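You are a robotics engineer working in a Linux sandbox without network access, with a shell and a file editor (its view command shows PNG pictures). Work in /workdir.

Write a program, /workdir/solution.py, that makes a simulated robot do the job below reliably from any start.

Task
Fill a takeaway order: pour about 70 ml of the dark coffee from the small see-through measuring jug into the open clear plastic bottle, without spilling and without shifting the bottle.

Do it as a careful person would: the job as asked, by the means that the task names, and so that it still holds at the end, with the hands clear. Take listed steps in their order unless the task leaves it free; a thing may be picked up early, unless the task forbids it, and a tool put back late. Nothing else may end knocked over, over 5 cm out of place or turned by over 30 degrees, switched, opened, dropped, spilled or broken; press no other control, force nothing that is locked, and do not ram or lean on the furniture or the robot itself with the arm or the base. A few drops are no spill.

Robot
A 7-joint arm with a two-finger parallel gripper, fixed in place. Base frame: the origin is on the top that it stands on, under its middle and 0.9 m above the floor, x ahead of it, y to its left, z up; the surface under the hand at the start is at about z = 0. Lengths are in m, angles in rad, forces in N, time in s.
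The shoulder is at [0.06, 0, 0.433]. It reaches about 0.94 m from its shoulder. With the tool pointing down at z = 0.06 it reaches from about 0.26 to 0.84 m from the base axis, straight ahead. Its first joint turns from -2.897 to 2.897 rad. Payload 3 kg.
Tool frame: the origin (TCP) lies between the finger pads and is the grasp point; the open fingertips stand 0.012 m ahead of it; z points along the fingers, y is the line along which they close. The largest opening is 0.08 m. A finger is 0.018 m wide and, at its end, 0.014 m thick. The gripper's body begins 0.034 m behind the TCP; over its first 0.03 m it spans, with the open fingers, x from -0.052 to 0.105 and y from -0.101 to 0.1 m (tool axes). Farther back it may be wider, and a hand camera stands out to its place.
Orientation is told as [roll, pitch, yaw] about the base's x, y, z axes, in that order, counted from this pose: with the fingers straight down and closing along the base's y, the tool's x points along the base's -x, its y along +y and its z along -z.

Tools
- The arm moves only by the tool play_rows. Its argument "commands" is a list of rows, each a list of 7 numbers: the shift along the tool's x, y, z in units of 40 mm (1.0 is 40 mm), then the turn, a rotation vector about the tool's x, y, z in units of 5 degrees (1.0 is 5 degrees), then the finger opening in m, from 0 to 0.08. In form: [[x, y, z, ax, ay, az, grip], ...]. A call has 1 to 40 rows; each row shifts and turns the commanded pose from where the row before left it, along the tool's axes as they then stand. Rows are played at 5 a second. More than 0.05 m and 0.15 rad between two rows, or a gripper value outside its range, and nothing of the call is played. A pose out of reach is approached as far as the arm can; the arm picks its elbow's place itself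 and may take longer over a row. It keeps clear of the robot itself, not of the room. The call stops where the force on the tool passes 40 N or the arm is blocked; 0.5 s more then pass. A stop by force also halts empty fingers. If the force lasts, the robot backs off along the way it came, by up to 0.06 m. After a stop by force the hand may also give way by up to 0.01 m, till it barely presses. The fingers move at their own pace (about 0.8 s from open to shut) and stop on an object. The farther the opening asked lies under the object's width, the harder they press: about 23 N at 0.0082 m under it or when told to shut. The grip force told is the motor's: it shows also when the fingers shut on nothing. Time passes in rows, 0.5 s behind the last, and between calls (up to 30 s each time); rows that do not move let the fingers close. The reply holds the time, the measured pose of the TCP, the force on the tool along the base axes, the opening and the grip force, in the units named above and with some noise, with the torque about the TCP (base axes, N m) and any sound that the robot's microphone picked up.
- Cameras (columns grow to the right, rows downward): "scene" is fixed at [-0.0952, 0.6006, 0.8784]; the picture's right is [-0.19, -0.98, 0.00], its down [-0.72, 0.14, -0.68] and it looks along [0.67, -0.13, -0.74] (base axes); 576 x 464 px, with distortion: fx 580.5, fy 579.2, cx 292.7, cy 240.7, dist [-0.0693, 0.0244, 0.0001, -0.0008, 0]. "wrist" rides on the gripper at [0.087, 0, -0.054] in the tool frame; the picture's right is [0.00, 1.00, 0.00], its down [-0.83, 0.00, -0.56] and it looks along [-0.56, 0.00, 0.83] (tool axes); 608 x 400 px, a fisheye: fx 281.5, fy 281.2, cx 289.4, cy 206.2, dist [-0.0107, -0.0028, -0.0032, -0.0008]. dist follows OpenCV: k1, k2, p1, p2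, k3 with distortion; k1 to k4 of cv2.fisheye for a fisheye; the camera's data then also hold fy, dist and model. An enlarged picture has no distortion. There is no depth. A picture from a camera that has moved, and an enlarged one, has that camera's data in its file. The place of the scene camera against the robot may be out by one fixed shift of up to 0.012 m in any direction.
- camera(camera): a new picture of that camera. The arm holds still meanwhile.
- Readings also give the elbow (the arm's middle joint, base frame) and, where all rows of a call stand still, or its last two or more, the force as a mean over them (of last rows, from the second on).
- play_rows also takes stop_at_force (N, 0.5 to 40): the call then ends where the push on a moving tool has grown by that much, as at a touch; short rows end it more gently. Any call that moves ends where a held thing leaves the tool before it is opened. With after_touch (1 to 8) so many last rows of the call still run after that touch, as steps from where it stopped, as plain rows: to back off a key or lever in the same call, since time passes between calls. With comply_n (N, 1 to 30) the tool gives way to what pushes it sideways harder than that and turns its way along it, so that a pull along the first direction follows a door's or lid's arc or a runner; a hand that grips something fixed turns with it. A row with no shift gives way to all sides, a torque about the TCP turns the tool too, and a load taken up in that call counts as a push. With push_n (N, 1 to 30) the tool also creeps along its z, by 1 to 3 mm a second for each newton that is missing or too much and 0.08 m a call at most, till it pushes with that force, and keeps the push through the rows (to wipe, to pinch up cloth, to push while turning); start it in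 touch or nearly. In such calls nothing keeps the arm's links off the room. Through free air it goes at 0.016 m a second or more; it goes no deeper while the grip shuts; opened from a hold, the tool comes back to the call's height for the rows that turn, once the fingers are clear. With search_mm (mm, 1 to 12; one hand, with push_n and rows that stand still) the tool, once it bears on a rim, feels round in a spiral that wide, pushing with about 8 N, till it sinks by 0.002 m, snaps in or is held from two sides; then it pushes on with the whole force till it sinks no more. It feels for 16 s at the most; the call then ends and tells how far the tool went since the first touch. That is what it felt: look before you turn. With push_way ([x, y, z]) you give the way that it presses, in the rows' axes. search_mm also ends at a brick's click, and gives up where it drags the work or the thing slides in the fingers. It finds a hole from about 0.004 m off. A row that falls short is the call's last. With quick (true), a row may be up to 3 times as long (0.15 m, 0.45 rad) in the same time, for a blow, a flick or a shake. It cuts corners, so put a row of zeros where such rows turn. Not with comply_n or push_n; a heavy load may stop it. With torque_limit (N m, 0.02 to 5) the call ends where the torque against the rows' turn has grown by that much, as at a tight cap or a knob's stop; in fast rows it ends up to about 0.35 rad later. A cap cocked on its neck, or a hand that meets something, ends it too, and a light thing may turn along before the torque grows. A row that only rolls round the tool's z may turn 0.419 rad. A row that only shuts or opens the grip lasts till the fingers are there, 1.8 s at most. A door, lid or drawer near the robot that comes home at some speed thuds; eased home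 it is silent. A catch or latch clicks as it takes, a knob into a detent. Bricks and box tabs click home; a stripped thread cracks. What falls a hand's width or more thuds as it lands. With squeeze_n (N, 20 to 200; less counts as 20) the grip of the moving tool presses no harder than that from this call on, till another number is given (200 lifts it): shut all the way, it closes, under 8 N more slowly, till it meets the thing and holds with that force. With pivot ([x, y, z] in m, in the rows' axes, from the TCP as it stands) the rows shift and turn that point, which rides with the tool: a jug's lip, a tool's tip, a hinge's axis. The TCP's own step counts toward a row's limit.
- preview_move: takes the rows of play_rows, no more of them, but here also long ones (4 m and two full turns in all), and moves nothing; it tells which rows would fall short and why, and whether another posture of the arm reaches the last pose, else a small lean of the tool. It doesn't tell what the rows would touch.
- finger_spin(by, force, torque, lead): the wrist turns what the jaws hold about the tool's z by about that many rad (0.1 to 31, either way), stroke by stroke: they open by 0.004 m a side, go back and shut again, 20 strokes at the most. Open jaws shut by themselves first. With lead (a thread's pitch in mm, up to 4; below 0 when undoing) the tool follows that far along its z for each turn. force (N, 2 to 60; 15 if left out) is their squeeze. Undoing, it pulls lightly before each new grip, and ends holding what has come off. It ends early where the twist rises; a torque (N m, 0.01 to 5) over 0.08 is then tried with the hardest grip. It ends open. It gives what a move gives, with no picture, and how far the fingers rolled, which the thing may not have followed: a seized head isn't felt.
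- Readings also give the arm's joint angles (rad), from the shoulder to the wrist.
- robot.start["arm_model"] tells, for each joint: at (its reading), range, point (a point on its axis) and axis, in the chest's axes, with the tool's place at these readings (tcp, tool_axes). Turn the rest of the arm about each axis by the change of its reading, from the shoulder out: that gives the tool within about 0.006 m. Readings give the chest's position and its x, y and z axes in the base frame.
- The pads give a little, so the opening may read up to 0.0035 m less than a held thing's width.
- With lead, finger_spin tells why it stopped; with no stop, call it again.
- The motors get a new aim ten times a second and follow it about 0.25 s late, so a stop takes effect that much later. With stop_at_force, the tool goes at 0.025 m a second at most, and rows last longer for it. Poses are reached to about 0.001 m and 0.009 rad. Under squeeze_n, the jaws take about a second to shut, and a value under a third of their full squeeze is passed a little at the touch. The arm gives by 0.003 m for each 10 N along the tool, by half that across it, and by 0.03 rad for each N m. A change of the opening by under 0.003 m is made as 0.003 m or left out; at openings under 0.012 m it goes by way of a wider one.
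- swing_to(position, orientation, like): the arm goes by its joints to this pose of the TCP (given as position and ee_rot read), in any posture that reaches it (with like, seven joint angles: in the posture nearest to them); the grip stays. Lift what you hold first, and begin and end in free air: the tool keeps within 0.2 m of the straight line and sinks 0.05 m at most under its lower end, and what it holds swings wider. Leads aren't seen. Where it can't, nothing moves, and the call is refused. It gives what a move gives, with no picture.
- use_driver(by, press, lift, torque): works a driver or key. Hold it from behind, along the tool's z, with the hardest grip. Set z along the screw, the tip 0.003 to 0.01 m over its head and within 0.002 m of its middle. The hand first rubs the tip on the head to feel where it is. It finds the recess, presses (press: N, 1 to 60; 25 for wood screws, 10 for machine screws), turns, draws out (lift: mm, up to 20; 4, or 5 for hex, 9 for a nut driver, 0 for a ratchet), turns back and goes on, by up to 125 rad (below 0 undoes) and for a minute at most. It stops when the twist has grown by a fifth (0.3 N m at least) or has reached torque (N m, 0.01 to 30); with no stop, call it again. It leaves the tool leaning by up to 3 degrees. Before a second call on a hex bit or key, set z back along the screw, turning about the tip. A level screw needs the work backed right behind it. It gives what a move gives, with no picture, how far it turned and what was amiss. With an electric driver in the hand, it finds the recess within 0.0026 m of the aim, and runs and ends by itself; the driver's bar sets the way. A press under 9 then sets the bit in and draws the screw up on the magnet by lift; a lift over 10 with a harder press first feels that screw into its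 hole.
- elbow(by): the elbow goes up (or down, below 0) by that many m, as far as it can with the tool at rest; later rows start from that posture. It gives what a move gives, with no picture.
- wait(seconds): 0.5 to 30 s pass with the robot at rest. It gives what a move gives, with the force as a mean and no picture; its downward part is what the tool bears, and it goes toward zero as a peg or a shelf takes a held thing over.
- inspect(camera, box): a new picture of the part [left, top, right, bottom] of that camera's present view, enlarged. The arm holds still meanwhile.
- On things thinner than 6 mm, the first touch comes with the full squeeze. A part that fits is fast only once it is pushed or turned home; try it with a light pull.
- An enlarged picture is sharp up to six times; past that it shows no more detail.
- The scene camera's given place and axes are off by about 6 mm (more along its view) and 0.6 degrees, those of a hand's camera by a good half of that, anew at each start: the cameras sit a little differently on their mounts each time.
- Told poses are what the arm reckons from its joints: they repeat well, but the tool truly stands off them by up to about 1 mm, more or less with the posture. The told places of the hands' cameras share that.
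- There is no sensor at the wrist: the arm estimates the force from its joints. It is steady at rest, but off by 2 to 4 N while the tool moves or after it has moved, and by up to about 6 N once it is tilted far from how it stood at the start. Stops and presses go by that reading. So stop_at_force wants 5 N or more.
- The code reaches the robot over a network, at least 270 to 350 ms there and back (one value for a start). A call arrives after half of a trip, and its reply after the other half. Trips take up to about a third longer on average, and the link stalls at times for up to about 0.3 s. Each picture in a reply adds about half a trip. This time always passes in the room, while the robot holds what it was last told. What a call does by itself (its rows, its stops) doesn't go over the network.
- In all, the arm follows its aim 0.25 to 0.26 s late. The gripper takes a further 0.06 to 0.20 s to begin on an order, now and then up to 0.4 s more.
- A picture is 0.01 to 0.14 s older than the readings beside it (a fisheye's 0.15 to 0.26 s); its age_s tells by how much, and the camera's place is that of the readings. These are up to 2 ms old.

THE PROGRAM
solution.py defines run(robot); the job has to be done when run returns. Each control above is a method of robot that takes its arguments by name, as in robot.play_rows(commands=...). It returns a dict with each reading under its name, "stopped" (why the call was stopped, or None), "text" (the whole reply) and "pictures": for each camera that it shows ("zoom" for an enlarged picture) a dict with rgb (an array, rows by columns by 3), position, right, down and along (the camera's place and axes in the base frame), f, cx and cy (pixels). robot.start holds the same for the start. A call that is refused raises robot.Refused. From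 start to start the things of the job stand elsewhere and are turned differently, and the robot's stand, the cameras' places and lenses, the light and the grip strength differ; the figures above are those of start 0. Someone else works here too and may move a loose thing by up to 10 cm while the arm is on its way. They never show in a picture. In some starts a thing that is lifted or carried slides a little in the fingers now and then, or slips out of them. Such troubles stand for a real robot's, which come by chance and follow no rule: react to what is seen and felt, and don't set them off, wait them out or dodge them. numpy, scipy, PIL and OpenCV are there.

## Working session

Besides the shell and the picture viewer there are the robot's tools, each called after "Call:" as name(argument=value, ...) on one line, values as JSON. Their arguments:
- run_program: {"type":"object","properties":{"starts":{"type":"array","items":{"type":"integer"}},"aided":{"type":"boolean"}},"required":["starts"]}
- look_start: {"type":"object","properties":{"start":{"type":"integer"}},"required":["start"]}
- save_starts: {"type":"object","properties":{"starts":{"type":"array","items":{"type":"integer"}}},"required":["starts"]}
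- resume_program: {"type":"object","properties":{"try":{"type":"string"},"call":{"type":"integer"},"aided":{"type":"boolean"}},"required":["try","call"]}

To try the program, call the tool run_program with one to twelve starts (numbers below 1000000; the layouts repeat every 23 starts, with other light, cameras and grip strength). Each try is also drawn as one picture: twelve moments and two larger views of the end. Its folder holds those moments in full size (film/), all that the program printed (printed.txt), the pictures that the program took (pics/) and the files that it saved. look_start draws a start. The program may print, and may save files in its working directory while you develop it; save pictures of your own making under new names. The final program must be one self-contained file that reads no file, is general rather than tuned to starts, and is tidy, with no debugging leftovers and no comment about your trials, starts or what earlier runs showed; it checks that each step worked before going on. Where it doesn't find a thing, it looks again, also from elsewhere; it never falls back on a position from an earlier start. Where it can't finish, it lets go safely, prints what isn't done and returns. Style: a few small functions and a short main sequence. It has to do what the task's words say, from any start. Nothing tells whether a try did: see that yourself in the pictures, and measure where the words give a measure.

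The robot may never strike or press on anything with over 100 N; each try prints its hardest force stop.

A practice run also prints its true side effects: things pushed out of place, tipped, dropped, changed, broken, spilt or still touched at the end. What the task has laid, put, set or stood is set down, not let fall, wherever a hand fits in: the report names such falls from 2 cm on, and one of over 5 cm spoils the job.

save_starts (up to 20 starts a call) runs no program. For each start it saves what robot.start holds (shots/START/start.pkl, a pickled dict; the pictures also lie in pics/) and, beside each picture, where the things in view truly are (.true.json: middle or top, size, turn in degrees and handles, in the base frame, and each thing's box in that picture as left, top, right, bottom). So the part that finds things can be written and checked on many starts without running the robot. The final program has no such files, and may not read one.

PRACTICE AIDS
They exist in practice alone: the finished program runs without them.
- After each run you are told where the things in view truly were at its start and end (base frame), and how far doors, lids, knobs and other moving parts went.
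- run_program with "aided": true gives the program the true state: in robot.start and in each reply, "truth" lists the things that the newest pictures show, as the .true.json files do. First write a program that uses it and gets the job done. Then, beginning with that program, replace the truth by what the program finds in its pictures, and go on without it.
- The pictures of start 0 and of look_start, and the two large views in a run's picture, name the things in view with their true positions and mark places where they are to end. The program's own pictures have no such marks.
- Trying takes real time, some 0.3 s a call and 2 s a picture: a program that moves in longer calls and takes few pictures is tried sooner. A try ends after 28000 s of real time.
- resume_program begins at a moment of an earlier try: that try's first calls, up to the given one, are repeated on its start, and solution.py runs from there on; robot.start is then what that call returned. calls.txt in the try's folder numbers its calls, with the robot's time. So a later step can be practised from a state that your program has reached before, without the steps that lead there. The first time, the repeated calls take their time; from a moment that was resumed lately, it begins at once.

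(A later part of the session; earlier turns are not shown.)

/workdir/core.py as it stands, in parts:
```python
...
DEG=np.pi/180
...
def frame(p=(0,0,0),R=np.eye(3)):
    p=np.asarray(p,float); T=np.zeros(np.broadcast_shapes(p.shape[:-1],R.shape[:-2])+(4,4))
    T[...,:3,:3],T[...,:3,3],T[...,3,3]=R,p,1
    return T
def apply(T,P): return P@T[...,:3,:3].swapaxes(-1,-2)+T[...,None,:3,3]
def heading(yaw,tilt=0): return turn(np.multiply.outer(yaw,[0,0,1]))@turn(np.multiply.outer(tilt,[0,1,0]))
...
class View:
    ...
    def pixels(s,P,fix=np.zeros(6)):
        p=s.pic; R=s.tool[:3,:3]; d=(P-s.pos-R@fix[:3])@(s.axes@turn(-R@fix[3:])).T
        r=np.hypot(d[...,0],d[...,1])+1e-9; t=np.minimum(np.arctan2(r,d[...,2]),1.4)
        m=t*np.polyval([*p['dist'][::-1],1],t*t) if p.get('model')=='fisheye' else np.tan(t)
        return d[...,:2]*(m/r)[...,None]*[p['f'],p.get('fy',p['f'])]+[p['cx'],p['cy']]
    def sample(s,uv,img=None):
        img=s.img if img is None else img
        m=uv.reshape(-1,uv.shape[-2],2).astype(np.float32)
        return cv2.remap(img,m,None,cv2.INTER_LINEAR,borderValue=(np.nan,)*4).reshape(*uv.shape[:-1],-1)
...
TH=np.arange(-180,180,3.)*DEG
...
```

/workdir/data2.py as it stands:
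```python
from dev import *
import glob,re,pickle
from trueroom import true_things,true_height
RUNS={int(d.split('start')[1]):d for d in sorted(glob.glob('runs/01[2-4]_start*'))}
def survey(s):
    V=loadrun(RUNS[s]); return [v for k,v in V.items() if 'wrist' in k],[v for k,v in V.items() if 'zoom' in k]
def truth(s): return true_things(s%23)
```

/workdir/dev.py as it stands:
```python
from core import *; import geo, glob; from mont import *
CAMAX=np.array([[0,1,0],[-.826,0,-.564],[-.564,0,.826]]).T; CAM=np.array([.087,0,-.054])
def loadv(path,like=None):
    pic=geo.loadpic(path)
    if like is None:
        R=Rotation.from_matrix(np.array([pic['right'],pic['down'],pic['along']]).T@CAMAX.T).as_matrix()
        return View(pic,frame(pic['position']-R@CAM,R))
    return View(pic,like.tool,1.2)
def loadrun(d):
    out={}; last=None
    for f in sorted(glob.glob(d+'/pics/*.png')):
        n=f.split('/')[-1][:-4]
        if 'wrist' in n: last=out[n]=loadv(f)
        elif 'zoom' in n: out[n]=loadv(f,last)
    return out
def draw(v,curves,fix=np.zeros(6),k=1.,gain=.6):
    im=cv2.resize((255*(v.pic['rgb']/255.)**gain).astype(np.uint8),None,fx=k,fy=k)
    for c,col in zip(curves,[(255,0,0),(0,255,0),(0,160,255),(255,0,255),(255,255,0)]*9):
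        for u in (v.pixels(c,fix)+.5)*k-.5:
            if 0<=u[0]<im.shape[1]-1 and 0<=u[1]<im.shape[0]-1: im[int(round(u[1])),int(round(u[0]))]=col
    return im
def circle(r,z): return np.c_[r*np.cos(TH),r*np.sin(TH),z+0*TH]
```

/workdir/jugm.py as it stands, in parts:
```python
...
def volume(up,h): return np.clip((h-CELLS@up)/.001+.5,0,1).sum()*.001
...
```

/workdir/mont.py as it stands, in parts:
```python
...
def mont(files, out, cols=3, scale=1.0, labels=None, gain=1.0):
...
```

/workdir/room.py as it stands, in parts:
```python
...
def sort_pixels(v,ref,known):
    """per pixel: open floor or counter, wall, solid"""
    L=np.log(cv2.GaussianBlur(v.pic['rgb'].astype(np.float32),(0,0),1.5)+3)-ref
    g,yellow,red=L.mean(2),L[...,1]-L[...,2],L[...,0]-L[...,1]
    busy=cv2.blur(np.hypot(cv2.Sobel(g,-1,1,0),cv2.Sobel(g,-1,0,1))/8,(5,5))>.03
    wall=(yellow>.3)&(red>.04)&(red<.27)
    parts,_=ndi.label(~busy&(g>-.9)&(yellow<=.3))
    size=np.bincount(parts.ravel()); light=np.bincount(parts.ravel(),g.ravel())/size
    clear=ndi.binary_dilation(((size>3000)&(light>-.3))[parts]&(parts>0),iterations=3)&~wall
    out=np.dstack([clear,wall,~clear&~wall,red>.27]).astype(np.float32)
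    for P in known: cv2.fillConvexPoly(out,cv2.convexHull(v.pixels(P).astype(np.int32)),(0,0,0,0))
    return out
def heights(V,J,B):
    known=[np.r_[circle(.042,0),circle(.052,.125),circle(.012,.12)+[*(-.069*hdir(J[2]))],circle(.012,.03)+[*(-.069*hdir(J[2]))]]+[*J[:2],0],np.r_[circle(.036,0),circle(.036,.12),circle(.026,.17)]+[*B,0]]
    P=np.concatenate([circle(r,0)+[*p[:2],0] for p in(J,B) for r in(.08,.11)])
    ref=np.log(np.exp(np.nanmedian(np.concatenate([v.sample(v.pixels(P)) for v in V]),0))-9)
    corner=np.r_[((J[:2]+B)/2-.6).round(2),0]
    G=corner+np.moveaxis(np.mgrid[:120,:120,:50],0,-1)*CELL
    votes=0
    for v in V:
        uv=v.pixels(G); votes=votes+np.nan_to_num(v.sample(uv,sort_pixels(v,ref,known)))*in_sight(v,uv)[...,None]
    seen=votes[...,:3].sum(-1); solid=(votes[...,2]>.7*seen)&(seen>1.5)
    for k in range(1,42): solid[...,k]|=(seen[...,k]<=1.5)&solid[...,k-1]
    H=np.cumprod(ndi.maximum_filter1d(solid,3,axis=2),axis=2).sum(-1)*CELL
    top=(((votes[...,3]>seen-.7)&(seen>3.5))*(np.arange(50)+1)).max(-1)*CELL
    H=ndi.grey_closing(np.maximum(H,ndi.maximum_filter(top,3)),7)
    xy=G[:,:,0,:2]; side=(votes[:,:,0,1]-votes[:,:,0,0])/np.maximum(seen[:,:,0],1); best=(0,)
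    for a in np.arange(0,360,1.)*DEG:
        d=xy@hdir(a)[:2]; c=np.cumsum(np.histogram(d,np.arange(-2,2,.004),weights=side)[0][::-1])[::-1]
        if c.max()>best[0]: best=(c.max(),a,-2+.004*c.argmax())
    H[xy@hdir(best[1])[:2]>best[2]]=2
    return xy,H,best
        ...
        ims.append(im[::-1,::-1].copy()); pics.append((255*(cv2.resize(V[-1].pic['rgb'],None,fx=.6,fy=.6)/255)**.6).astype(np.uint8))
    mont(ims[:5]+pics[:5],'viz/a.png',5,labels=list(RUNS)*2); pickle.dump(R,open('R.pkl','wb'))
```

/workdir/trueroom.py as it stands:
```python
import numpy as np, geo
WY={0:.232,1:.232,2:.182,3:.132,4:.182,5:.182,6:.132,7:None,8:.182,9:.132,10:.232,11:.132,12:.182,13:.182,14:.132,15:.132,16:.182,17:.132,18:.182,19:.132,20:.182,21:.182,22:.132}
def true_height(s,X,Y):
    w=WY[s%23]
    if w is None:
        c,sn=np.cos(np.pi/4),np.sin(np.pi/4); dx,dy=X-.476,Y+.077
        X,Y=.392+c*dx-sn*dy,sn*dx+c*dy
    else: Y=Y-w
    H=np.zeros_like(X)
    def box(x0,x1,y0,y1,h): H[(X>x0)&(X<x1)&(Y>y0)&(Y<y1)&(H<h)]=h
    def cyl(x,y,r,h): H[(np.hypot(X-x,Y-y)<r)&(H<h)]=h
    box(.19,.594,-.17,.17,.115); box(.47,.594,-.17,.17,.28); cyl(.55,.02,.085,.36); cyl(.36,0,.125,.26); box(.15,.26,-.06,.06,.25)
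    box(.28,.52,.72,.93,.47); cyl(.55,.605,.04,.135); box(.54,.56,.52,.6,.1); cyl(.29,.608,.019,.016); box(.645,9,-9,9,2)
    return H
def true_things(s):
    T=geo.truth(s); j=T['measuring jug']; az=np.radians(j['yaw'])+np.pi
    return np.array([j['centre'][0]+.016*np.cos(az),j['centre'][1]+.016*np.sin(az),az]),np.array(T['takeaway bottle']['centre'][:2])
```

Call:
run_program(starts=[58,59,60,61,62,63,64,65,67], aided=true)

```text
start 58: the program ran to its end; ended at 33 s after 22 calls; force stops 0; side effects: none; picture: runs/014_start58/film.png
truly, at the start (base frame, m): measuring jug middle [0.142, 0.614, 0.061], turned -82.0 degrees; takeaway bottle middle [0.272, 0.598, 0.084], turned -124.0 degrees; pastry brush middle [0.587, 0.243, 0.319], turned 12.0 degrees; butter lump middle [0.547, 0.179, 0.31], turned -90.0 degrees; steel dish middle [0.552, 0.202, 0.3], turned -90.0 degrees; waffle iron lid middle [0.361, 0.182, 0.227], turned to -0.0 degrees (shut 0.0, open 86.0); waffle iron middle [0.392, 0.182, 0.14], turned -90.0 degrees
truly, at the end (base frame, m): measuring jug middle [0.142, 0.614, 0.061], turned -82.0 degrees; takeaway bottle middle [0.272, 0.598, 0.084], turned -124.0 degrees; blender hood middle [0.389, 1.007, 0.395], turned to -0.0 degrees (shut 0.0, open 98.0); blender lid middle [0.406, 1.007, 0.428], turned -90.0 degrees
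truly, parts that move: waffle iron lid turns from 0 (shut) to 86 (open) degrees: -0 at the start, -0 to -0 on the way, -0 at the end; blender hood turns from 0 (shut) to 98 (open) degrees: -0 at the start, -0 to -0 on the way, -0 at the end
5 [0.15  0.628] 0.83 [0.28  0.595] 0.63
7 [0.145 0.63 ] 0.82 [0.278 0.598] 0.59
[1.417, -0.016, -0.087, 2.079, -0.01, 0.59, -3.129]

start 59: the program ran to its end; ended at 31 s after 22 calls; force stops 0; side effects: none; picture: runs/014_start59/film.png
truly, at the start (base frame, m): measuring jug middle [0.138, 0.582, 0.061], turned 159.0 degrees; takeaway bottle middle [0.505, 0.502, 0.084], turned -3.0 degrees; pastry brush middle [0.587, 0.243, 0.319], turned 12.0 degrees; butter lump middle [0.547, 0.179, 0.31], turned -90.0 degrees; waffle iron lid middle [0.361, 0.182, 0.227], turned to -0.0 degrees (shut 0.0, open 86.0); steel dish middle [0.552, 0.202, 0.3], turned -90.0 degrees; waffle iron middle [0.392, 0.182, 0.14], turned -90.0 degrees
truly, at the end (base frame, m): measuring jug middle [0.138, 0.582, 0.061], turned 159.0 degrees; takeaway bottle middle [0.505, 0.502, 0.084], turned -3.0 degrees; pastry brush middle [0.587, 0.243, 0.319], turned 12.0 degrees
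truly, parts that move: waffle iron lid turns from 0 (shut) to 86 (open) degrees: -0 at the start, -0 to -0 on the way, -0 at the end
5 [0.155 0.58 ] 0.82 [0.513 0.505] 0.69
7 [0.158 0.58 ] 0.87 [0.513 0.505] 0.65
[1.23, -0.016, -0.106, 2.08, -0.009, 0.586, -3.133]

start 60: the program ran to its end; ended at 30 s after 22 calls; force stops 0; side effects: none; picture: runs/014_start60/film.png
truly, at the start (base frame, m): measuring jug middle [0.172, 0.568, 0.061], turned -116.0 degrees; takeaway bottle middle [0.441, 0.714, 0.084], turned -90.0 degrees; waffle iron lid middle [0.361, 0.132, 0.227], turned to -0.0 degrees (shut 0.0, open 86.0); butter lump middle [0.547, 0.129, 0.31], turned -90.0 degrees; steel dish middle [0.552, 0.152, 0.3], turned -90.0 degrees; pastry brush middle [0.587, 0.193, 0.319], turned 12.0 degrees; waffle iron middle [0.392, 0.132, 0.14], turned -90.0 degrees; waffle heat dial middle [0.182, 0.231, 0.064], turned to 0.0 degrees (shut 0.0, open 210.0)
truly, at the end (base frame, m): measuring jug middle [0.172, 0.568, 0.061], turned -116.0 degrees; takeaway bottle middle [0.441, 0.714, 0.084], turned -90.0 degrees; blender lid middle [0.406, 0.957, 0.428], turned -90.0 degrees; blender hood middle [0.389, 0.957, 0.395], turned to -0.0 degrees (shut 0.0, open 98.0)
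truly, parts that move: waffle iron lid turns from 0 (shut) to 86 (open) degrees: -0 at the start, -0 to -0 on the way, -0 at the end; waffle heat dial turns from 0 (shut) to 210 (open) degrees: 0 at the start, 0 to 0 on the way, 0 at the end; blender hood turns from 0 (shut) to 98 (open) degrees: -0 at the start, -0 to -0 on the way, -0 at the end
5 [0.175 0.578] 0.86 [0.438 0.708] 0.47
7 [0.178 0.578] 0.88 [0.44  0.708] 0.52
[1.335, -0.016, -0.11, 2.077, -0.005, 0.595, -3.133]

start 61: the program ran to its end; ended at 26 s after 19 calls; force stops 0; side effects: none; picture: runs/014_start61/film.png
truly, at the start (base frame, m): measuring jug middle [0.483, 0.461, 0.061], turned 40.0 degrees; takeaway bottle middle [0.161, 0.532, 0.084], turned -82.0 degrees
truly, at the end (base frame, m): measuring jug middle [0.483, 0.461, 0.061], turned 40.0 degrees; takeaway bottle middle [0.161, 0.532, 0.084], turned -82.0 degrees; blender lid middle [0.406, 0.957, 0.428], turned -90.0 degrees; blender hood middle [0.388, 0.957, 0.395], turned to -0.0 degrees (shut 0.0, open 98.0)
truly, parts that move: waffle iron lid turns from 0 (shut) to 86 (open) degrees: -0 at the start, -0 to -0 on the way, -0 at the end; blender hood turns from 0 (shut) to 98 (open) degrees: -0 at the start, -0 to -0 on the way, -0 at the end
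7 it found no way there; nothing moved
4 [0.47 0.45] 0.91 [0.165 0.533] 0.71
5 [0.47 0.45] 0.93 [0.163 0.533] 0.62
[1.203, -0.016, -0.096, 2.08, -0.002, 0.588, -3.14]

start 62: the program ran to its end; ended at 26 s after 18 calls; force stops 0; side effects: none; picture: runs/014_start62/film.png
truly, at the start (base frame, m): measuring jug middle [0.493, 0.479, 0.061], turned 6.0 degrees; takeaway bottle middle [0.23, 0.576, 0.084], turned -53.0 degrees; waffle iron lid middle [0.361, 0.182, 0.227], turned to -0.0 degrees (shut 0.0, open 86.0); pastry brush middle [0.587, 0.243, 0.319], turned 12.0 degrees; steel dish middle [0.552, 0.202, 0.3], turned -90.0 degrees; butter lump middle [0.547, 0.179, 0.31], turned -90.0 degrees; waffle heat dial middle [0.182, 0.281, 0.064], turned to 0.0 degrees (shut 0.0, open 210.0); waffle iron middle [0.392, 0.182, 0.14], turned -90.0 degrees
truly, at the end (base frame, m): measuring jug middle [0.493, 0.479, 0.061], turned 6.0 degrees; takeaway bottle middle [0.23, 0.576, 0.084], turned -53.0 degrees; pastry brush middle [0.587, 0.243, 0.319], turned 12.0 degrees; steel dish middle [0.552, 0.202, 0.3], turned -90.0 degrees
truly, parts that move: waffle iron lid turns from 0 (shut) to 86 (open) degrees: -0 at the start, -0 to -0 on the way, -0 at the end; waffle heat dial turns from 0 (shut) to 210 (open) degrees: 0 at the start, 0 to 0 on the way, 0 at the end
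5 [0.473 0.478] 0.85 [0.23  0.575] 0.57
5 [0.473 0.478] 0.85 [0.23  0.575] 0.57
[1.182, -0.014, -0.11, 2.077, -0.003, 0.592, -3.138]

start 63: the program ran to its end; ended at 28 s after 20 calls; force stops 0; side effects: none; picture: runs/014_start63/film.png
truly, at the start (base frame, m): measuring jug middle [0.36, 0.411, 0.061], turned 48.0 degrees; takeaway bottle middle [0.311, 0.617, 0.084], turned 146.0 degrees; pastry brush middle [0.587, 0.193, 0.319], turned 12.0 degrees; butter lump middle [0.547, 0.129, 0.31], turned -90.0 degrees; steel dish middle [0.552, 0.152, 0.3], turned -90.0 degrees; waffle iron lid middle [0.361, 0.132, 0.227], turned to -0.0 degrees (shut 0.0, open 86.0); waffle iron middle [0.392, 0.132, 0.14], turned -90.0 degrees; waffle heat dial middle [0.182, 0.231, 0.064], turned to 0.0 degrees (shut 0.0, open 210.0)
truly, at the end (base frame, m): measuring jug middle [0.36, 0.411, 0.061], turned 48.0 degrees; takeaway bottle middle [0.311, 0.617, 0.084], turned 146.0 degrees; blender lid middle [0.406, 0.957, 0.428], turned -90.0 degrees; blender hood middle [0.389, 0.957, 0.395], turned to -0.0 degrees (shut 0.0, open 98.0)
truly, parts that move: waffle iron lid turns from 0 (shut) to 86 (open) degrees: -0 at the start, -0 to -0 on the way, -0 at the end; waffle heat dial turns from 0 (shut) to 210 (open) degrees: 0 at the start, 0 to 0 on the way, 0 at the end; blender hood turns from 0 (shut) to 98 (open) degrees: -0 at the start, -0 to -0 on the way, -0 at the end
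5 [0.353 0.4  ] 0.93 [0.313 0.62 ] 0.71
6 [0.353 0.4  ] 0.91 [0.315 0.62 ] 0.67
[1.176, -0.014, -0.115, 2.073, -0.002, 0.597, -3.136]

start 64: the program ran to its end; ended at 31 s after 22 calls; force stops 0; side effects: none; picture: runs/014_start64/film.png
truly, at the start (base frame, m): measuring jug middle [0.324, 0.536, 0.061], turned 35.0 degrees; takeaway bottle middle [0.478, 0.492, 0.084], turned 49.0 degrees; butter lump middle [0.547, 0.179, 0.31], turned -90.0 degrees; steel dish middle [0.552, 0.202, 0.3], turned -90.0 degrees; pastry brush middle [0.587, 0.243, 0.319], turned 12.0 degrees; waffle iron lid middle [0.361, 0.182, 0.227], turned to -0.0 degrees (shut 0.0, open 86.0); waffle iron middle [0.392, 0.182, 0.14], turned -90.0 degrees; waffle iron plug middle [0.638, -0.17, 0.13], turned -90.0 degrees
truly, at the end (base frame, m): measuring jug middle [0.324, 0.536, 0.061], turned 35.0 degrees; takeaway bottle middle [0.478, 0.492, 0.084], turned 49.0 degrees; pastry brush middle [0.587, 0.243, 0.319], turned 12.0 degrees; steel dish middle [0.552, 0.202, 0.3], turned -90.0 degrees; butter lump middle [0.547, 0.179, 0.31], turned -90.0 degrees; waffle iron lid middle [0.361, 0.182, 0.227], turned to -0.0 degrees (shut 0.0, open 86.0)
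truly, parts that move: waffle iron lid turns from 0 (shut) to 86 (open) degrees: -0 at the start, -0 to -0 on the way, -0 at the end
5 [0.313 0.53 ] 0.89 [0.485 0.498] 0.78
7 [0.313 0.53 ] 0.93 [0.485 0.495] 0.72
[1.115, -0.014, -0.12, 2.077, -0.002, 0.592, -3.14]

start 65: the program ran to its end; ended at 27 s after 18 calls; force stops 0; side effects: none; picture: runs/014_start65/film.png
truly, at the start (base frame, m): measuring jug middle [0.223, 0.565, 0.061], turned 18.0 degrees; takeaway bottle middle [0.527, 0.453, 0.084], turned 5.0 degrees
truly, at the end (base frame, m): measuring jug middle [0.223, 0.565, 0.061], turned 18.0 degrees; takeaway bottle middle [0.527, 0.453, 0.084], turned 5.0 degrees; blender lid middle [0.406, 0.957, 0.428], turned -90.0 degrees; blender hood middle [0.389, 0.957, 0.395], turned to -0.0 degrees (shut 0.0, open 98.0); pastry brush middle [0.587, 0.193, 0.319], turned 12.0 degrees
truly, parts that move: waffle iron lid turns from 0 (shut) to 86 (open) degrees: -0 at the start, -0 to -0 on the way, -0 at the end; blender hood turns from 0 (shut) to 98 (open) degrees: -0 at the start, -0 to -0 on the way, -0 at the end
5 [0.213 0.558] 0.9 [0.53  0.453] 0.52
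5 [0.213 0.558] 0.9 [0.53  0.453] 0.52
[1.157, -0.014, -0.12, 2.075, -0.014, 0.593, -3.126]

start 67: the program ran to its end; ended at 31 s after 22 calls; force stops 0; side effects: none; picture: runs/014_start67/film.png
truly, at the start (base frame, m): measuring jug middle [0.195, 0.492, 0.061], turned -140.0 degrees; takeaway bottle middle [0.195, 0.663, 0.084], turned 0.0 degrees; pastry brush middle [0.587, 0.243, 0.319], turned 12.0 degrees; butter lump middle [0.547, 0.179, 0.31], turned -90.0 degrees; steel dish middle [0.552, 0.202, 0.3], turned -90.0 degrees; waffle iron lid middle [0.361, 0.182, 0.227], turned to -0.0 degrees (shut 0.0, open 86.0); waffle iron middle [0.392, 0.182, 0.14], turned -90.0 degrees
truly, at the end (base frame, m): measuring jug middle [0.195, 0.492, 0.061], turned -140.0 degrees; takeaway bottle middle [0.195, 0.663, 0.084], turned 0.0 degrees; blender hood middle [0.389, 1.007, 0.395], turned to -0.0 degrees (shut 0.0, open 98.0)
truly, parts that move: waffle iron lid turns from 0 (shut) to 86 (open) degrees: -0 at the start, -0 to -0 on the way, -0 at the end; blender hood turns from 0 (shut) to 98 (open) degrees: -0 at the start, -0 to -0 on the way, -0 at the end
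5 [0.205 0.498] 0.89 [0.195 0.663] 0.6
7 [0.208 0.5  ] 0.86 [0.195 0.66 ] 0.53
[1.417, -0.016, -0.089, 2.08, -0.003, 0.583, -3.142]
```

```bash
cd /workdir && python - <<'EOF'
s=open('/workdir/room.py').read()
s=s.replace("out=np.dstack([clear,wall,~clear&~wall,red>.27])","out=np.dstack([clear,wall,~clear&~wall,clear&False])").replace("(0,0,0,0))","(0,0,0,1))")
s=s.replace("(votes[...,3]>seen-.7)&(seen>3.5)","(votes[...,2]>votes.sum(-1)-.7)&(seen>3.5)")
s=s.replace("mont(ims[:5]+pics[:5],'viz/a.png',5,labels=list(RUNS)*2)","mont([i[:220] for i in ims],'viz/a.png',6,labels=list(RUNS))")
open('/workdir/room.py','w').write(s)
EOF
python room.py
```

```text
46 1 0.656 0.8; 52 359 0.632 0.9; 53 317 0.668 0.9; 66 1 0.652 0.8; 68 2 0.66 0.8; 47 359 0.632 1.0; 48 359 0.632 0.9; 49 359 0.632 0.9; 50 0 0.64 0.7; 51 1 0.652 0.7; 54 359 0.632 1.0; 55 1 0.66 0.9; 56 1 0.656 0.8; 57 0 0.64 0.8; 58 359 0.632 0.9; 59 359 0.64 0.9; 60 1 0.652 0.9; 61 1 0.652 0.8; 62 359 0.624 0.8; 63 359 0.632 0.8; 64 358 0.624 1.0; 65 359 0.632 0.8; 67 0 0.64 1.0; 
```

View /workdir/viz/a.png

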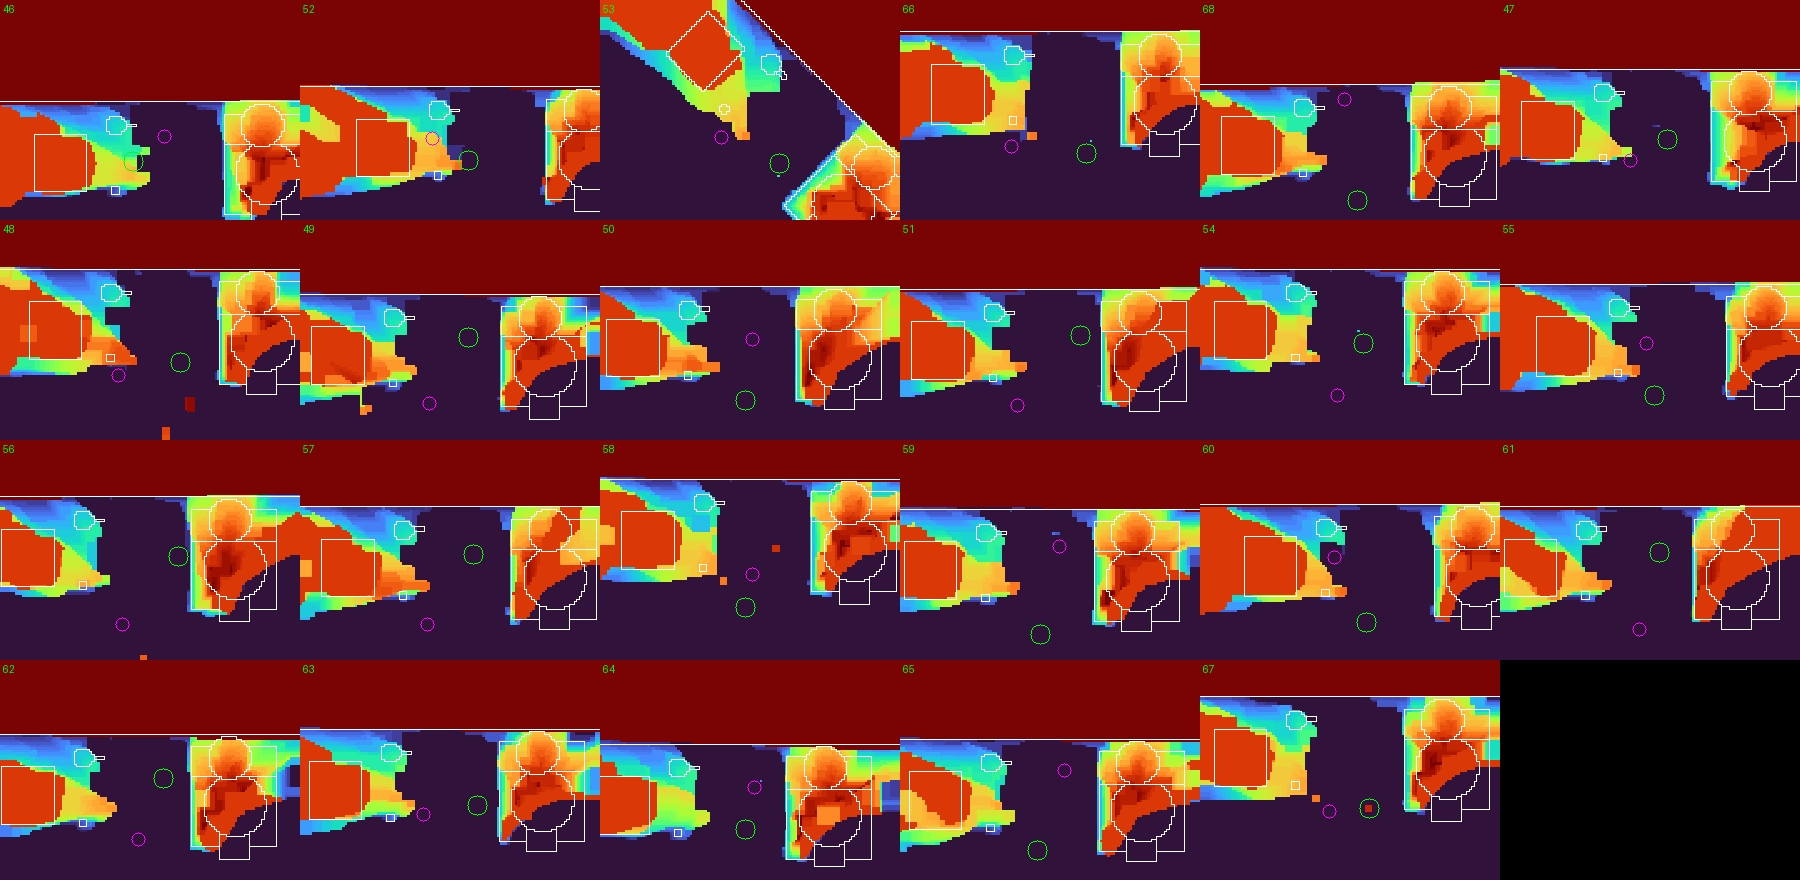

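```bash
cd /workdir && python - <<'EOF'
s=open('/workdir/room.py').read()
s=s.replace("~clear&~wall,clear&False])","~clear&~wall,red>.27])").replace("(0,0,0,1))","(1,0,0,0))")
s=s.replace("(votes[...,2]>votes.sum(-1)-.7)&(seen>3.5)","(votes[...,3]>seen-.7)&(seen>3.5)")
s=s.replace("ndi.maximum_filter(top,3)),7)","ndi.maximum_filter(top,3)),5)")
open('/workdir/room.py','w').write(s)
EOF
python room.py >/dev/null
```

```text
(no output)
```

View /workdir/viz/a.png

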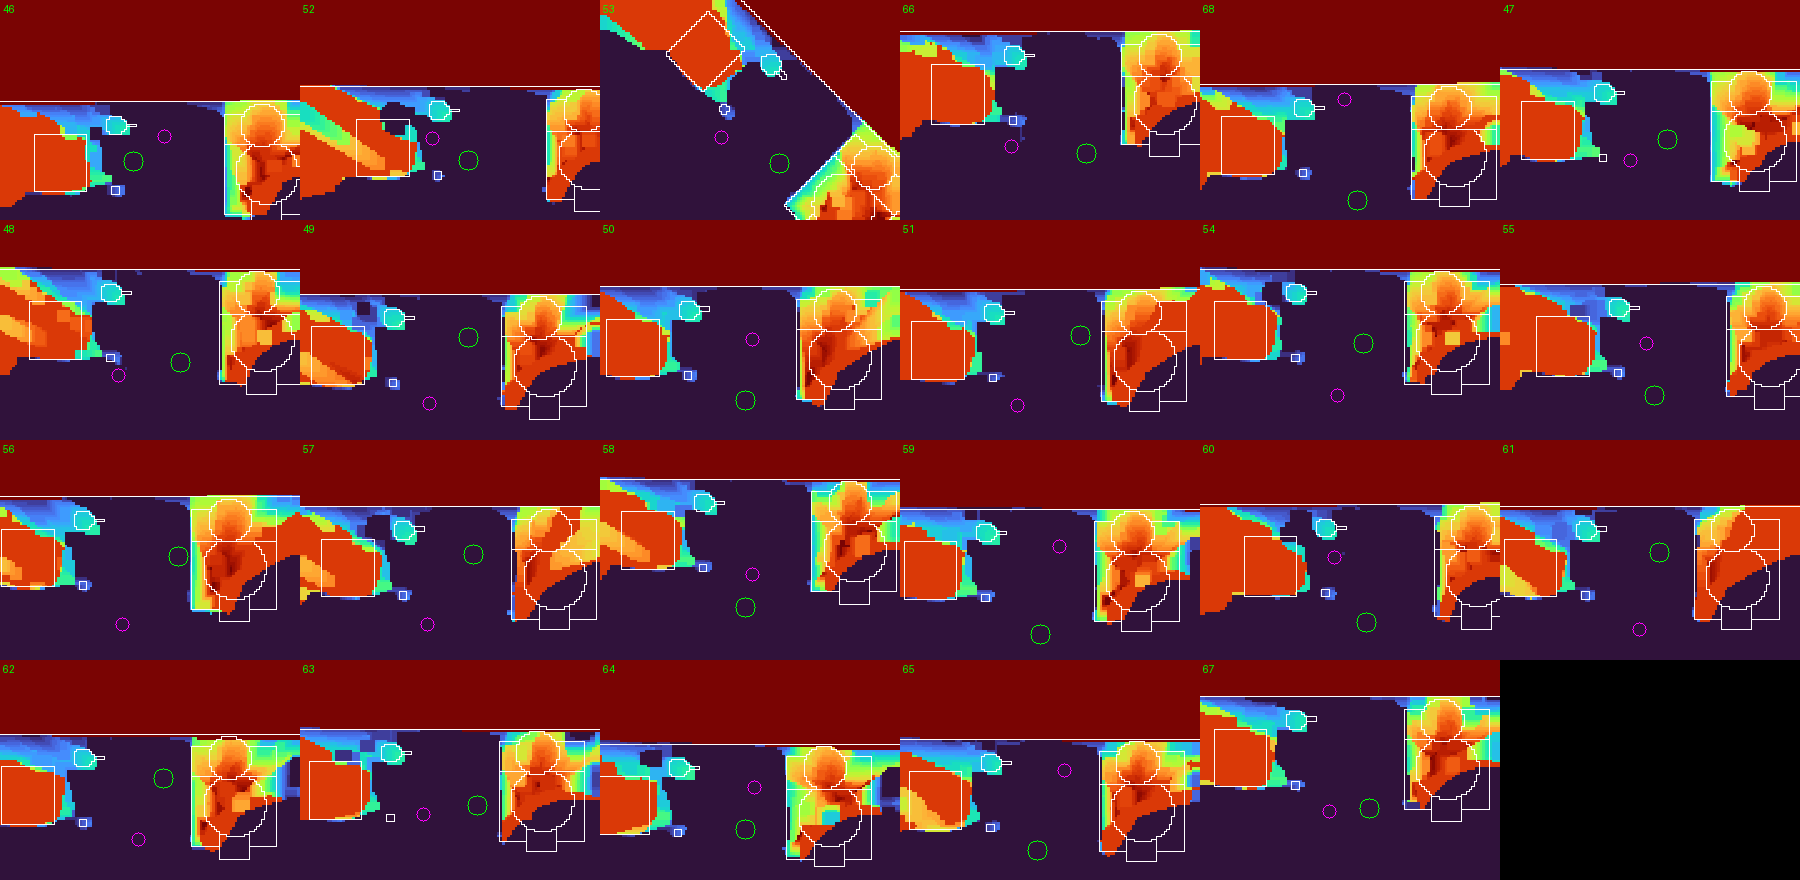

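```bash
cd /workdir && cat > fit.py <<'EOF'
from data2 import *
def wall(th,w):
    r=.0318+.08*w+.0045*np.exp(-(th/.236)**2)*np.clip((w-.095)/.026,0,1)**2
    return np.stack([r*np.cos(th),r*np.sin(th),w+0*th],-1)
_k=np.array([[-.047,.113],[-.058,.113],[-.065,.110],[-.0685,.103],[-.0695,.075],[-.068,.06],[-.0645,.04]])
_s=np.r_[0,np.cumsum(np.linalg.norm(np.diff(_k,axis=0),axis=1))]; _t=np.linspace(0,_s[-1],40)
HANDLE=np.c_[np.interp(_t,_s,_k[:,0]),0*_t,np.interp(_t,_s,_k[:,1])]
RING=circle(.0183,.152)
def response(v,P,half,fix,d):
    uv=v.pixels(P,fix); t=np.gradient(uv,axis=0); n=t[:,::-1]*[1,-1]/(np.linalg.norm(t,axis=1)[:,None]+1e-9)
    px=v.pic['f']/np.linalg.norm(P-v.pos,axis=1)[:,None]; E=1
    for side in (half,-half):
        c=uv[:,None]+((d+side)*px)[...,None]*n[:,None]
        g=np.nan_to_num(v.sample(c+n[:,None])-v.sample(c-n[:,None]))
        g=np.linalg.norm(ndi.uniform_filter1d(g,7,axis=0,mode='nearest'),axis=-1)
        E=E*np.sqrt((g+.005)/(g+.08))
    return uv,n,px,E
def trace(v,P,half,fix,reach):
    d=np.arange(-reach-.002,reach+.002,.0002); uv,n,px,E=response(v,P,half,fix,d); i=np.arange(len(P))
    S=np.mgrid[-1:1:31j,-1:1:31j].reshape(2,-1).T; S=S[np.hypot(*S.T)<=1]*reach
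    at=S@n.T; at=at[E[i,np.rint((at-d[0])/.0002).astype(int)].sum(1).argmax()]
    k=np.where(abs(d-at[:,None])<.0012,E,0).argmax(1).clip(1,len(d)-2); a,b,c=E[i,k-1],E[i,k],E[i,k+1]
    off=d[k]+.0002*np.clip((a-c)/(2*(a-2*b+c)-1e-9),-1,1)
    return uv+off[:,None]*px*n,n/px*np.sqrt(b)[:,None],b
def adjust(model,x,sigma,reaches):
    """model(x) -> fix, [(view, curve, half)]"""
    x0=np.array(x,float)
    for reach in reaches:
        fix,parts=model(x); seen=[trace(*p,fix,reach) for p in parts]
        def res(x):
            fix,parts=model(x)
            e=np.concatenate([((p[0].pixels(p[1],fix)-t)*n).sum(1) for p,(t,n,b) in zip(parts,seen)])/.0004
            return np.r_[e/(1+e*e)**.25,(x-x0)/sigma]
        r=least_squares(res,x,x_scale=sigma,max_nfev=12); x=r.x
    return x,[s[2].mean() for s in seen],r
def stand(x): return frame([x[0],x[1],0],heading(x[2]))
FIX=[.003]*3+[.005]*3
def locate(Zj,Zb,j,b):
    m=lambda x:(x[4:],[(v,circle(.0428,.1212)+[x[0],x[1],0],.0011) for v in Zj]+[(v,RING+[x[2],x[3],0],.0016) for v in Zb])
    x,q,_=adjust(m,np.r_[j,b,np.zeros(6)],[.02]*4+FIX,(.014,.003))
    best=lambda opts,curve,half:max(opts,key=lambda o:sum(response(v,curve(o),half,x[4:],np.array([-.0007,0,.0007]))[3].mean(0).max() for v in Zj))
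    yaw=best(np.arange(0,360,1.5)*DEG,lambda a:apply(stand([*x[:2],a]),HANDLE),.0047)
    level=best(np.arange(.006,.08,.001),lambda h:wall(TH,h)+[*x[:2],0],0)
    def m(x):
        J=stand(x); return x[6:],[(v,apply(J,c),h) for v in Zj for c,h in((RIM,.0011),(HANDLE,.0047),(wall(TH,x[3]),0))]+[(v,RING+[x[4],x[5],0],.0016) for v in Zb]
    y,q,r=adjust(m,np.r_[x[:2],yaw,level,x[2:4],np.zeros(6)],[.02,.02,.1,.01,.02,.02]+FIX,()) if 0 else (None,None,None)
    return adjust2(m,np.r_[x[:2],yaw,level,x[2:]],[.02,.02,.1,.01,.02,.02]+FIX),m
def adjust2(m,x,sigma):
    f=x[6:].copy()
    x0=x.copy(); x0[6:]=0
    for reach in (.002,.001):
        fix,parts=m(x); seen=[trace(*p,fix,reach) for p in parts]
        def res(x):
            fix,parts=m(x)
            e=np.concatenate([((p[0].pixels(p[1],fix)-t)*n).sum(1) for p,(t,n,b) in zip(parts,seen)])/.0004
            return np.r_[e/(1+e*e)**.25,(x-x0)/sigma]
        r=least_squares(res,x,x_scale=sigma,max_nfev=12); x=r.x
    return x,[s[2].mean() for s in seen],r
if __name__=='__main__':
    import time; from jugm import volume; rng=np.random.default_rng(0); ims=[]; out={}
    for s in RUNS:
        V,Z=survey(s); J,B=truth(s); t=time.time()
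        (x,q,r),m=locate(Z[::2],Z[1::2],J[:2]+rng.normal(0,.003,2),B+rng.normal(0,.003,2)); out[s]=x
        print(s,'J',((x[:2]-J[:2])*1000).round(1),round(((x[2]-J[2]+np.pi)%(2*np.pi)-np.pi)/DEG,1),'B',((x[4:6]-B)*1000).round(1),'V',round(volume(np.array([0,0,1.]),x[3])),'fix',(x[6:]*1000).round(1),'q',np.round(q,2),round(r.cost),round(time.time()-t,1))
    pickle.dump(out,open('X.pkl','wb'))
EOF
python fit.py
```

```text
46 J [1.2 0.4] 0.3 B [ 0.4 -0.5] V 97 fix [-5.2 -2.2  0.2  1.2 -0.4 -2.7] q [0.6  0.61 0.64 0.63 0.52 0.69 0.8  0.68] 241 0.3
52 J [0.5 0.7] -0.8 B [1.5 2.7] V 134 fix [  8.5  -5.    2.9  -1.9 -15.8  -2.2] q [0.63 0.56 0.68 0.52 0.41 0.95 0.68 0.66] 301 0.3
53 J [-0.6 -1.1] -1.2 B [ 0.8 -0.8] V 130 fix [ 0.9  0.1  0.7 -6.9 -9.6  9.3] q [0.59 0.48 0.7  0.59 0.53 0.87 0.85 0.71] 193 0.3
66 J [-0.7 -0.6] -0.1 B [-0.8  0. ] V 105 fix [ 3.3  1.4 -3.6  1.1 -5.2  1.2] q [0.66 0.58 0.79 0.64 0.44 0.75 0.86 0.71] 162 0.3
68 J [-0.2 -2.5] 1.1 B [-0.8  3.7] V 109 fix [-1.8 -2.9  1.3  4.3 -1.  -8.1] q [0.62 0.5  0.74 0.69 0.46 0.74 0.81 0.72] 224 0.3
47 J [-0.8  0.2] 0.1 B [1.4 0.4] V 108 fix [ 0.7  2.3  1.8 -4.7  0.2 10.3] q [0.6  0.49 0.67 0.54 0.38 0.95 0.84 0.68] 112 0.3
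48 J [ 0.2 -0.7] -0.0 B [2.  0.2] V 121 fix [ 3.2  4.  -2.5 -1.2 -5.   6.7] q [0.59 0.45 0.73 0.59 0.6  0.8  0.85 0.69] 156 0.3
49 J [0.6 1.6] -0.3 B [-0.6  1.3] V 125 fix [-1.3 -3.1  3.2 -0.4 -2.6  1. ] q [0.6  0.51 0.67 0.58 0.46 0.73 0.79 0.73] 205 0.3
50 J [ 0.8 -0.4] 0.2 B [ 0.9 -1.2] V 95 fix [ 1.9 -4.4 -2.  -3.9 -3.  -0.5] q [0.63 0.47 0.68 0.64 0.58 0.79 0.82 0.69] 179 0.3
51 J [-0.3 -0.6] 0.0 B [1.5 1. ] V 106 fix [-3.3  4.6  0.8  4.4 -4.   8.8] q [0.6  0.41 0.67 0.62 0.67 0.71 0.83 0.78] 148 0.3
54 J [ 1.2 -1.8] -0.6 B [1.3 0.7] V 120 fix [-6.3  0.4 -2.1 -6.   4.6 10.5] q [0.55 0.47 0.67 0.57 0.48 0.78 0.78 0.71] 193 0.3
55 J [-2.3 -0.3] -0.0 B [-1.2  0.4] V 97 fix [-2.5 -0.4  7.2 -3.6  2.3 -4.5] q [0.64 0.6  0.69 0.68 0.5  0.85 0.81 0.7 ] 177 0.3
56 J [-0.7 -1.2] -0.4 B [1.3 1.3] V 118 fix [ 4.   2.  -3.6 -2.3  2.5 11.8] q [0.64 0.5  0.66 0.72 0.58 0.71 0.8  0.75] 167 0.3
57 J [-0.8 -1.6] -0.9 B [-0.3 -1.5] V 123 fix [-0.1 -2.1  1.2  3.4  7.9 -5.3] q [0.57 0.36 0.64 0.58 0.57 0.68 0.79 0.74] 172 0.3
58 J [0.9 0.1] -0.4 B [ 0.9 -0.4] V 104 fix [ 4.   2.4 -6.2 -1.9  4.2 -0.1] q [0.64 0.49 0.66 0.62 0.52 0.92 0.82 0.7 ] 158 0.3
59 J [ 0.4 -1.5] 0.1 B [0.2 1.3] V 100 fix [ -1.9   1.    7.8   2.6   3.4 -13.5] q [0.66 0.52 0.68 0.71 0.54 0.77 0.8  0.72] 212 0.3
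60 J [0.3 1.4] 1.2 B [1.  0.2] V 112 fix [-4.7  0.3 -1.1  1.4 -5.3  4.1] q [0.62 0.48 0.69 0.66 0.54 0.83 0.77 0.69] 150 0.3
61 J [-1.4 -2.2] 0.2 B [-0.6  0.8] V 122 fix [ 1.3  1.1 -2.9 -3.4  0.8  4.8] q [0.57 0.35 0.64 0.59 0.68 0.7  0.76 0.77] 160 0.3
62 J [ 0.6 -0.9] 0.7 B [-0.4 -2.4] V 102 fix [ 2.8 -3.2 -8.9  3.4  6.  -3.7] q [0.55 0.38 0.65 0.56 0.53 0.73 0.78 0.73] 196 0.3
63 J [0.5 0.9] 0.3 B [1.4 1. ] V 115 fix [-5.3 -0.9  3.9 -4.3  9.3  2.2] q [0.58 0.39 0.8  0.65 0.65 0.69 0.83 0.73] 257 0.3
64 J [-0.2  0.7] -1.0 B [ 0.2 -1.1] V 100 fix [0.2 2.9 1.8 3.1 8.2 2.8] q [0.57 0.43 0.74 0.59 0.45 0.78 0.81 0.69] 203 0.3
65 J [-2.7 -2.1] 0.6 B [-0.2  1.6] V 117 fix [-0.6  4.2 -8.1 -0.3 10.4 -4.4] q [0.62 0.52 0.7  0.65 0.42 0.75 0.77 0.73] 197 0.3
67 J [-0.6  1.7] -0.5 B [0.3 0.6] V 95 fix [-7.1 -1.5  3.8 -8.4  4.6  5.5] q [0.63 0.4  0.74 0.65 0.55 0.75 0.81 0.78] 205 0.3
```

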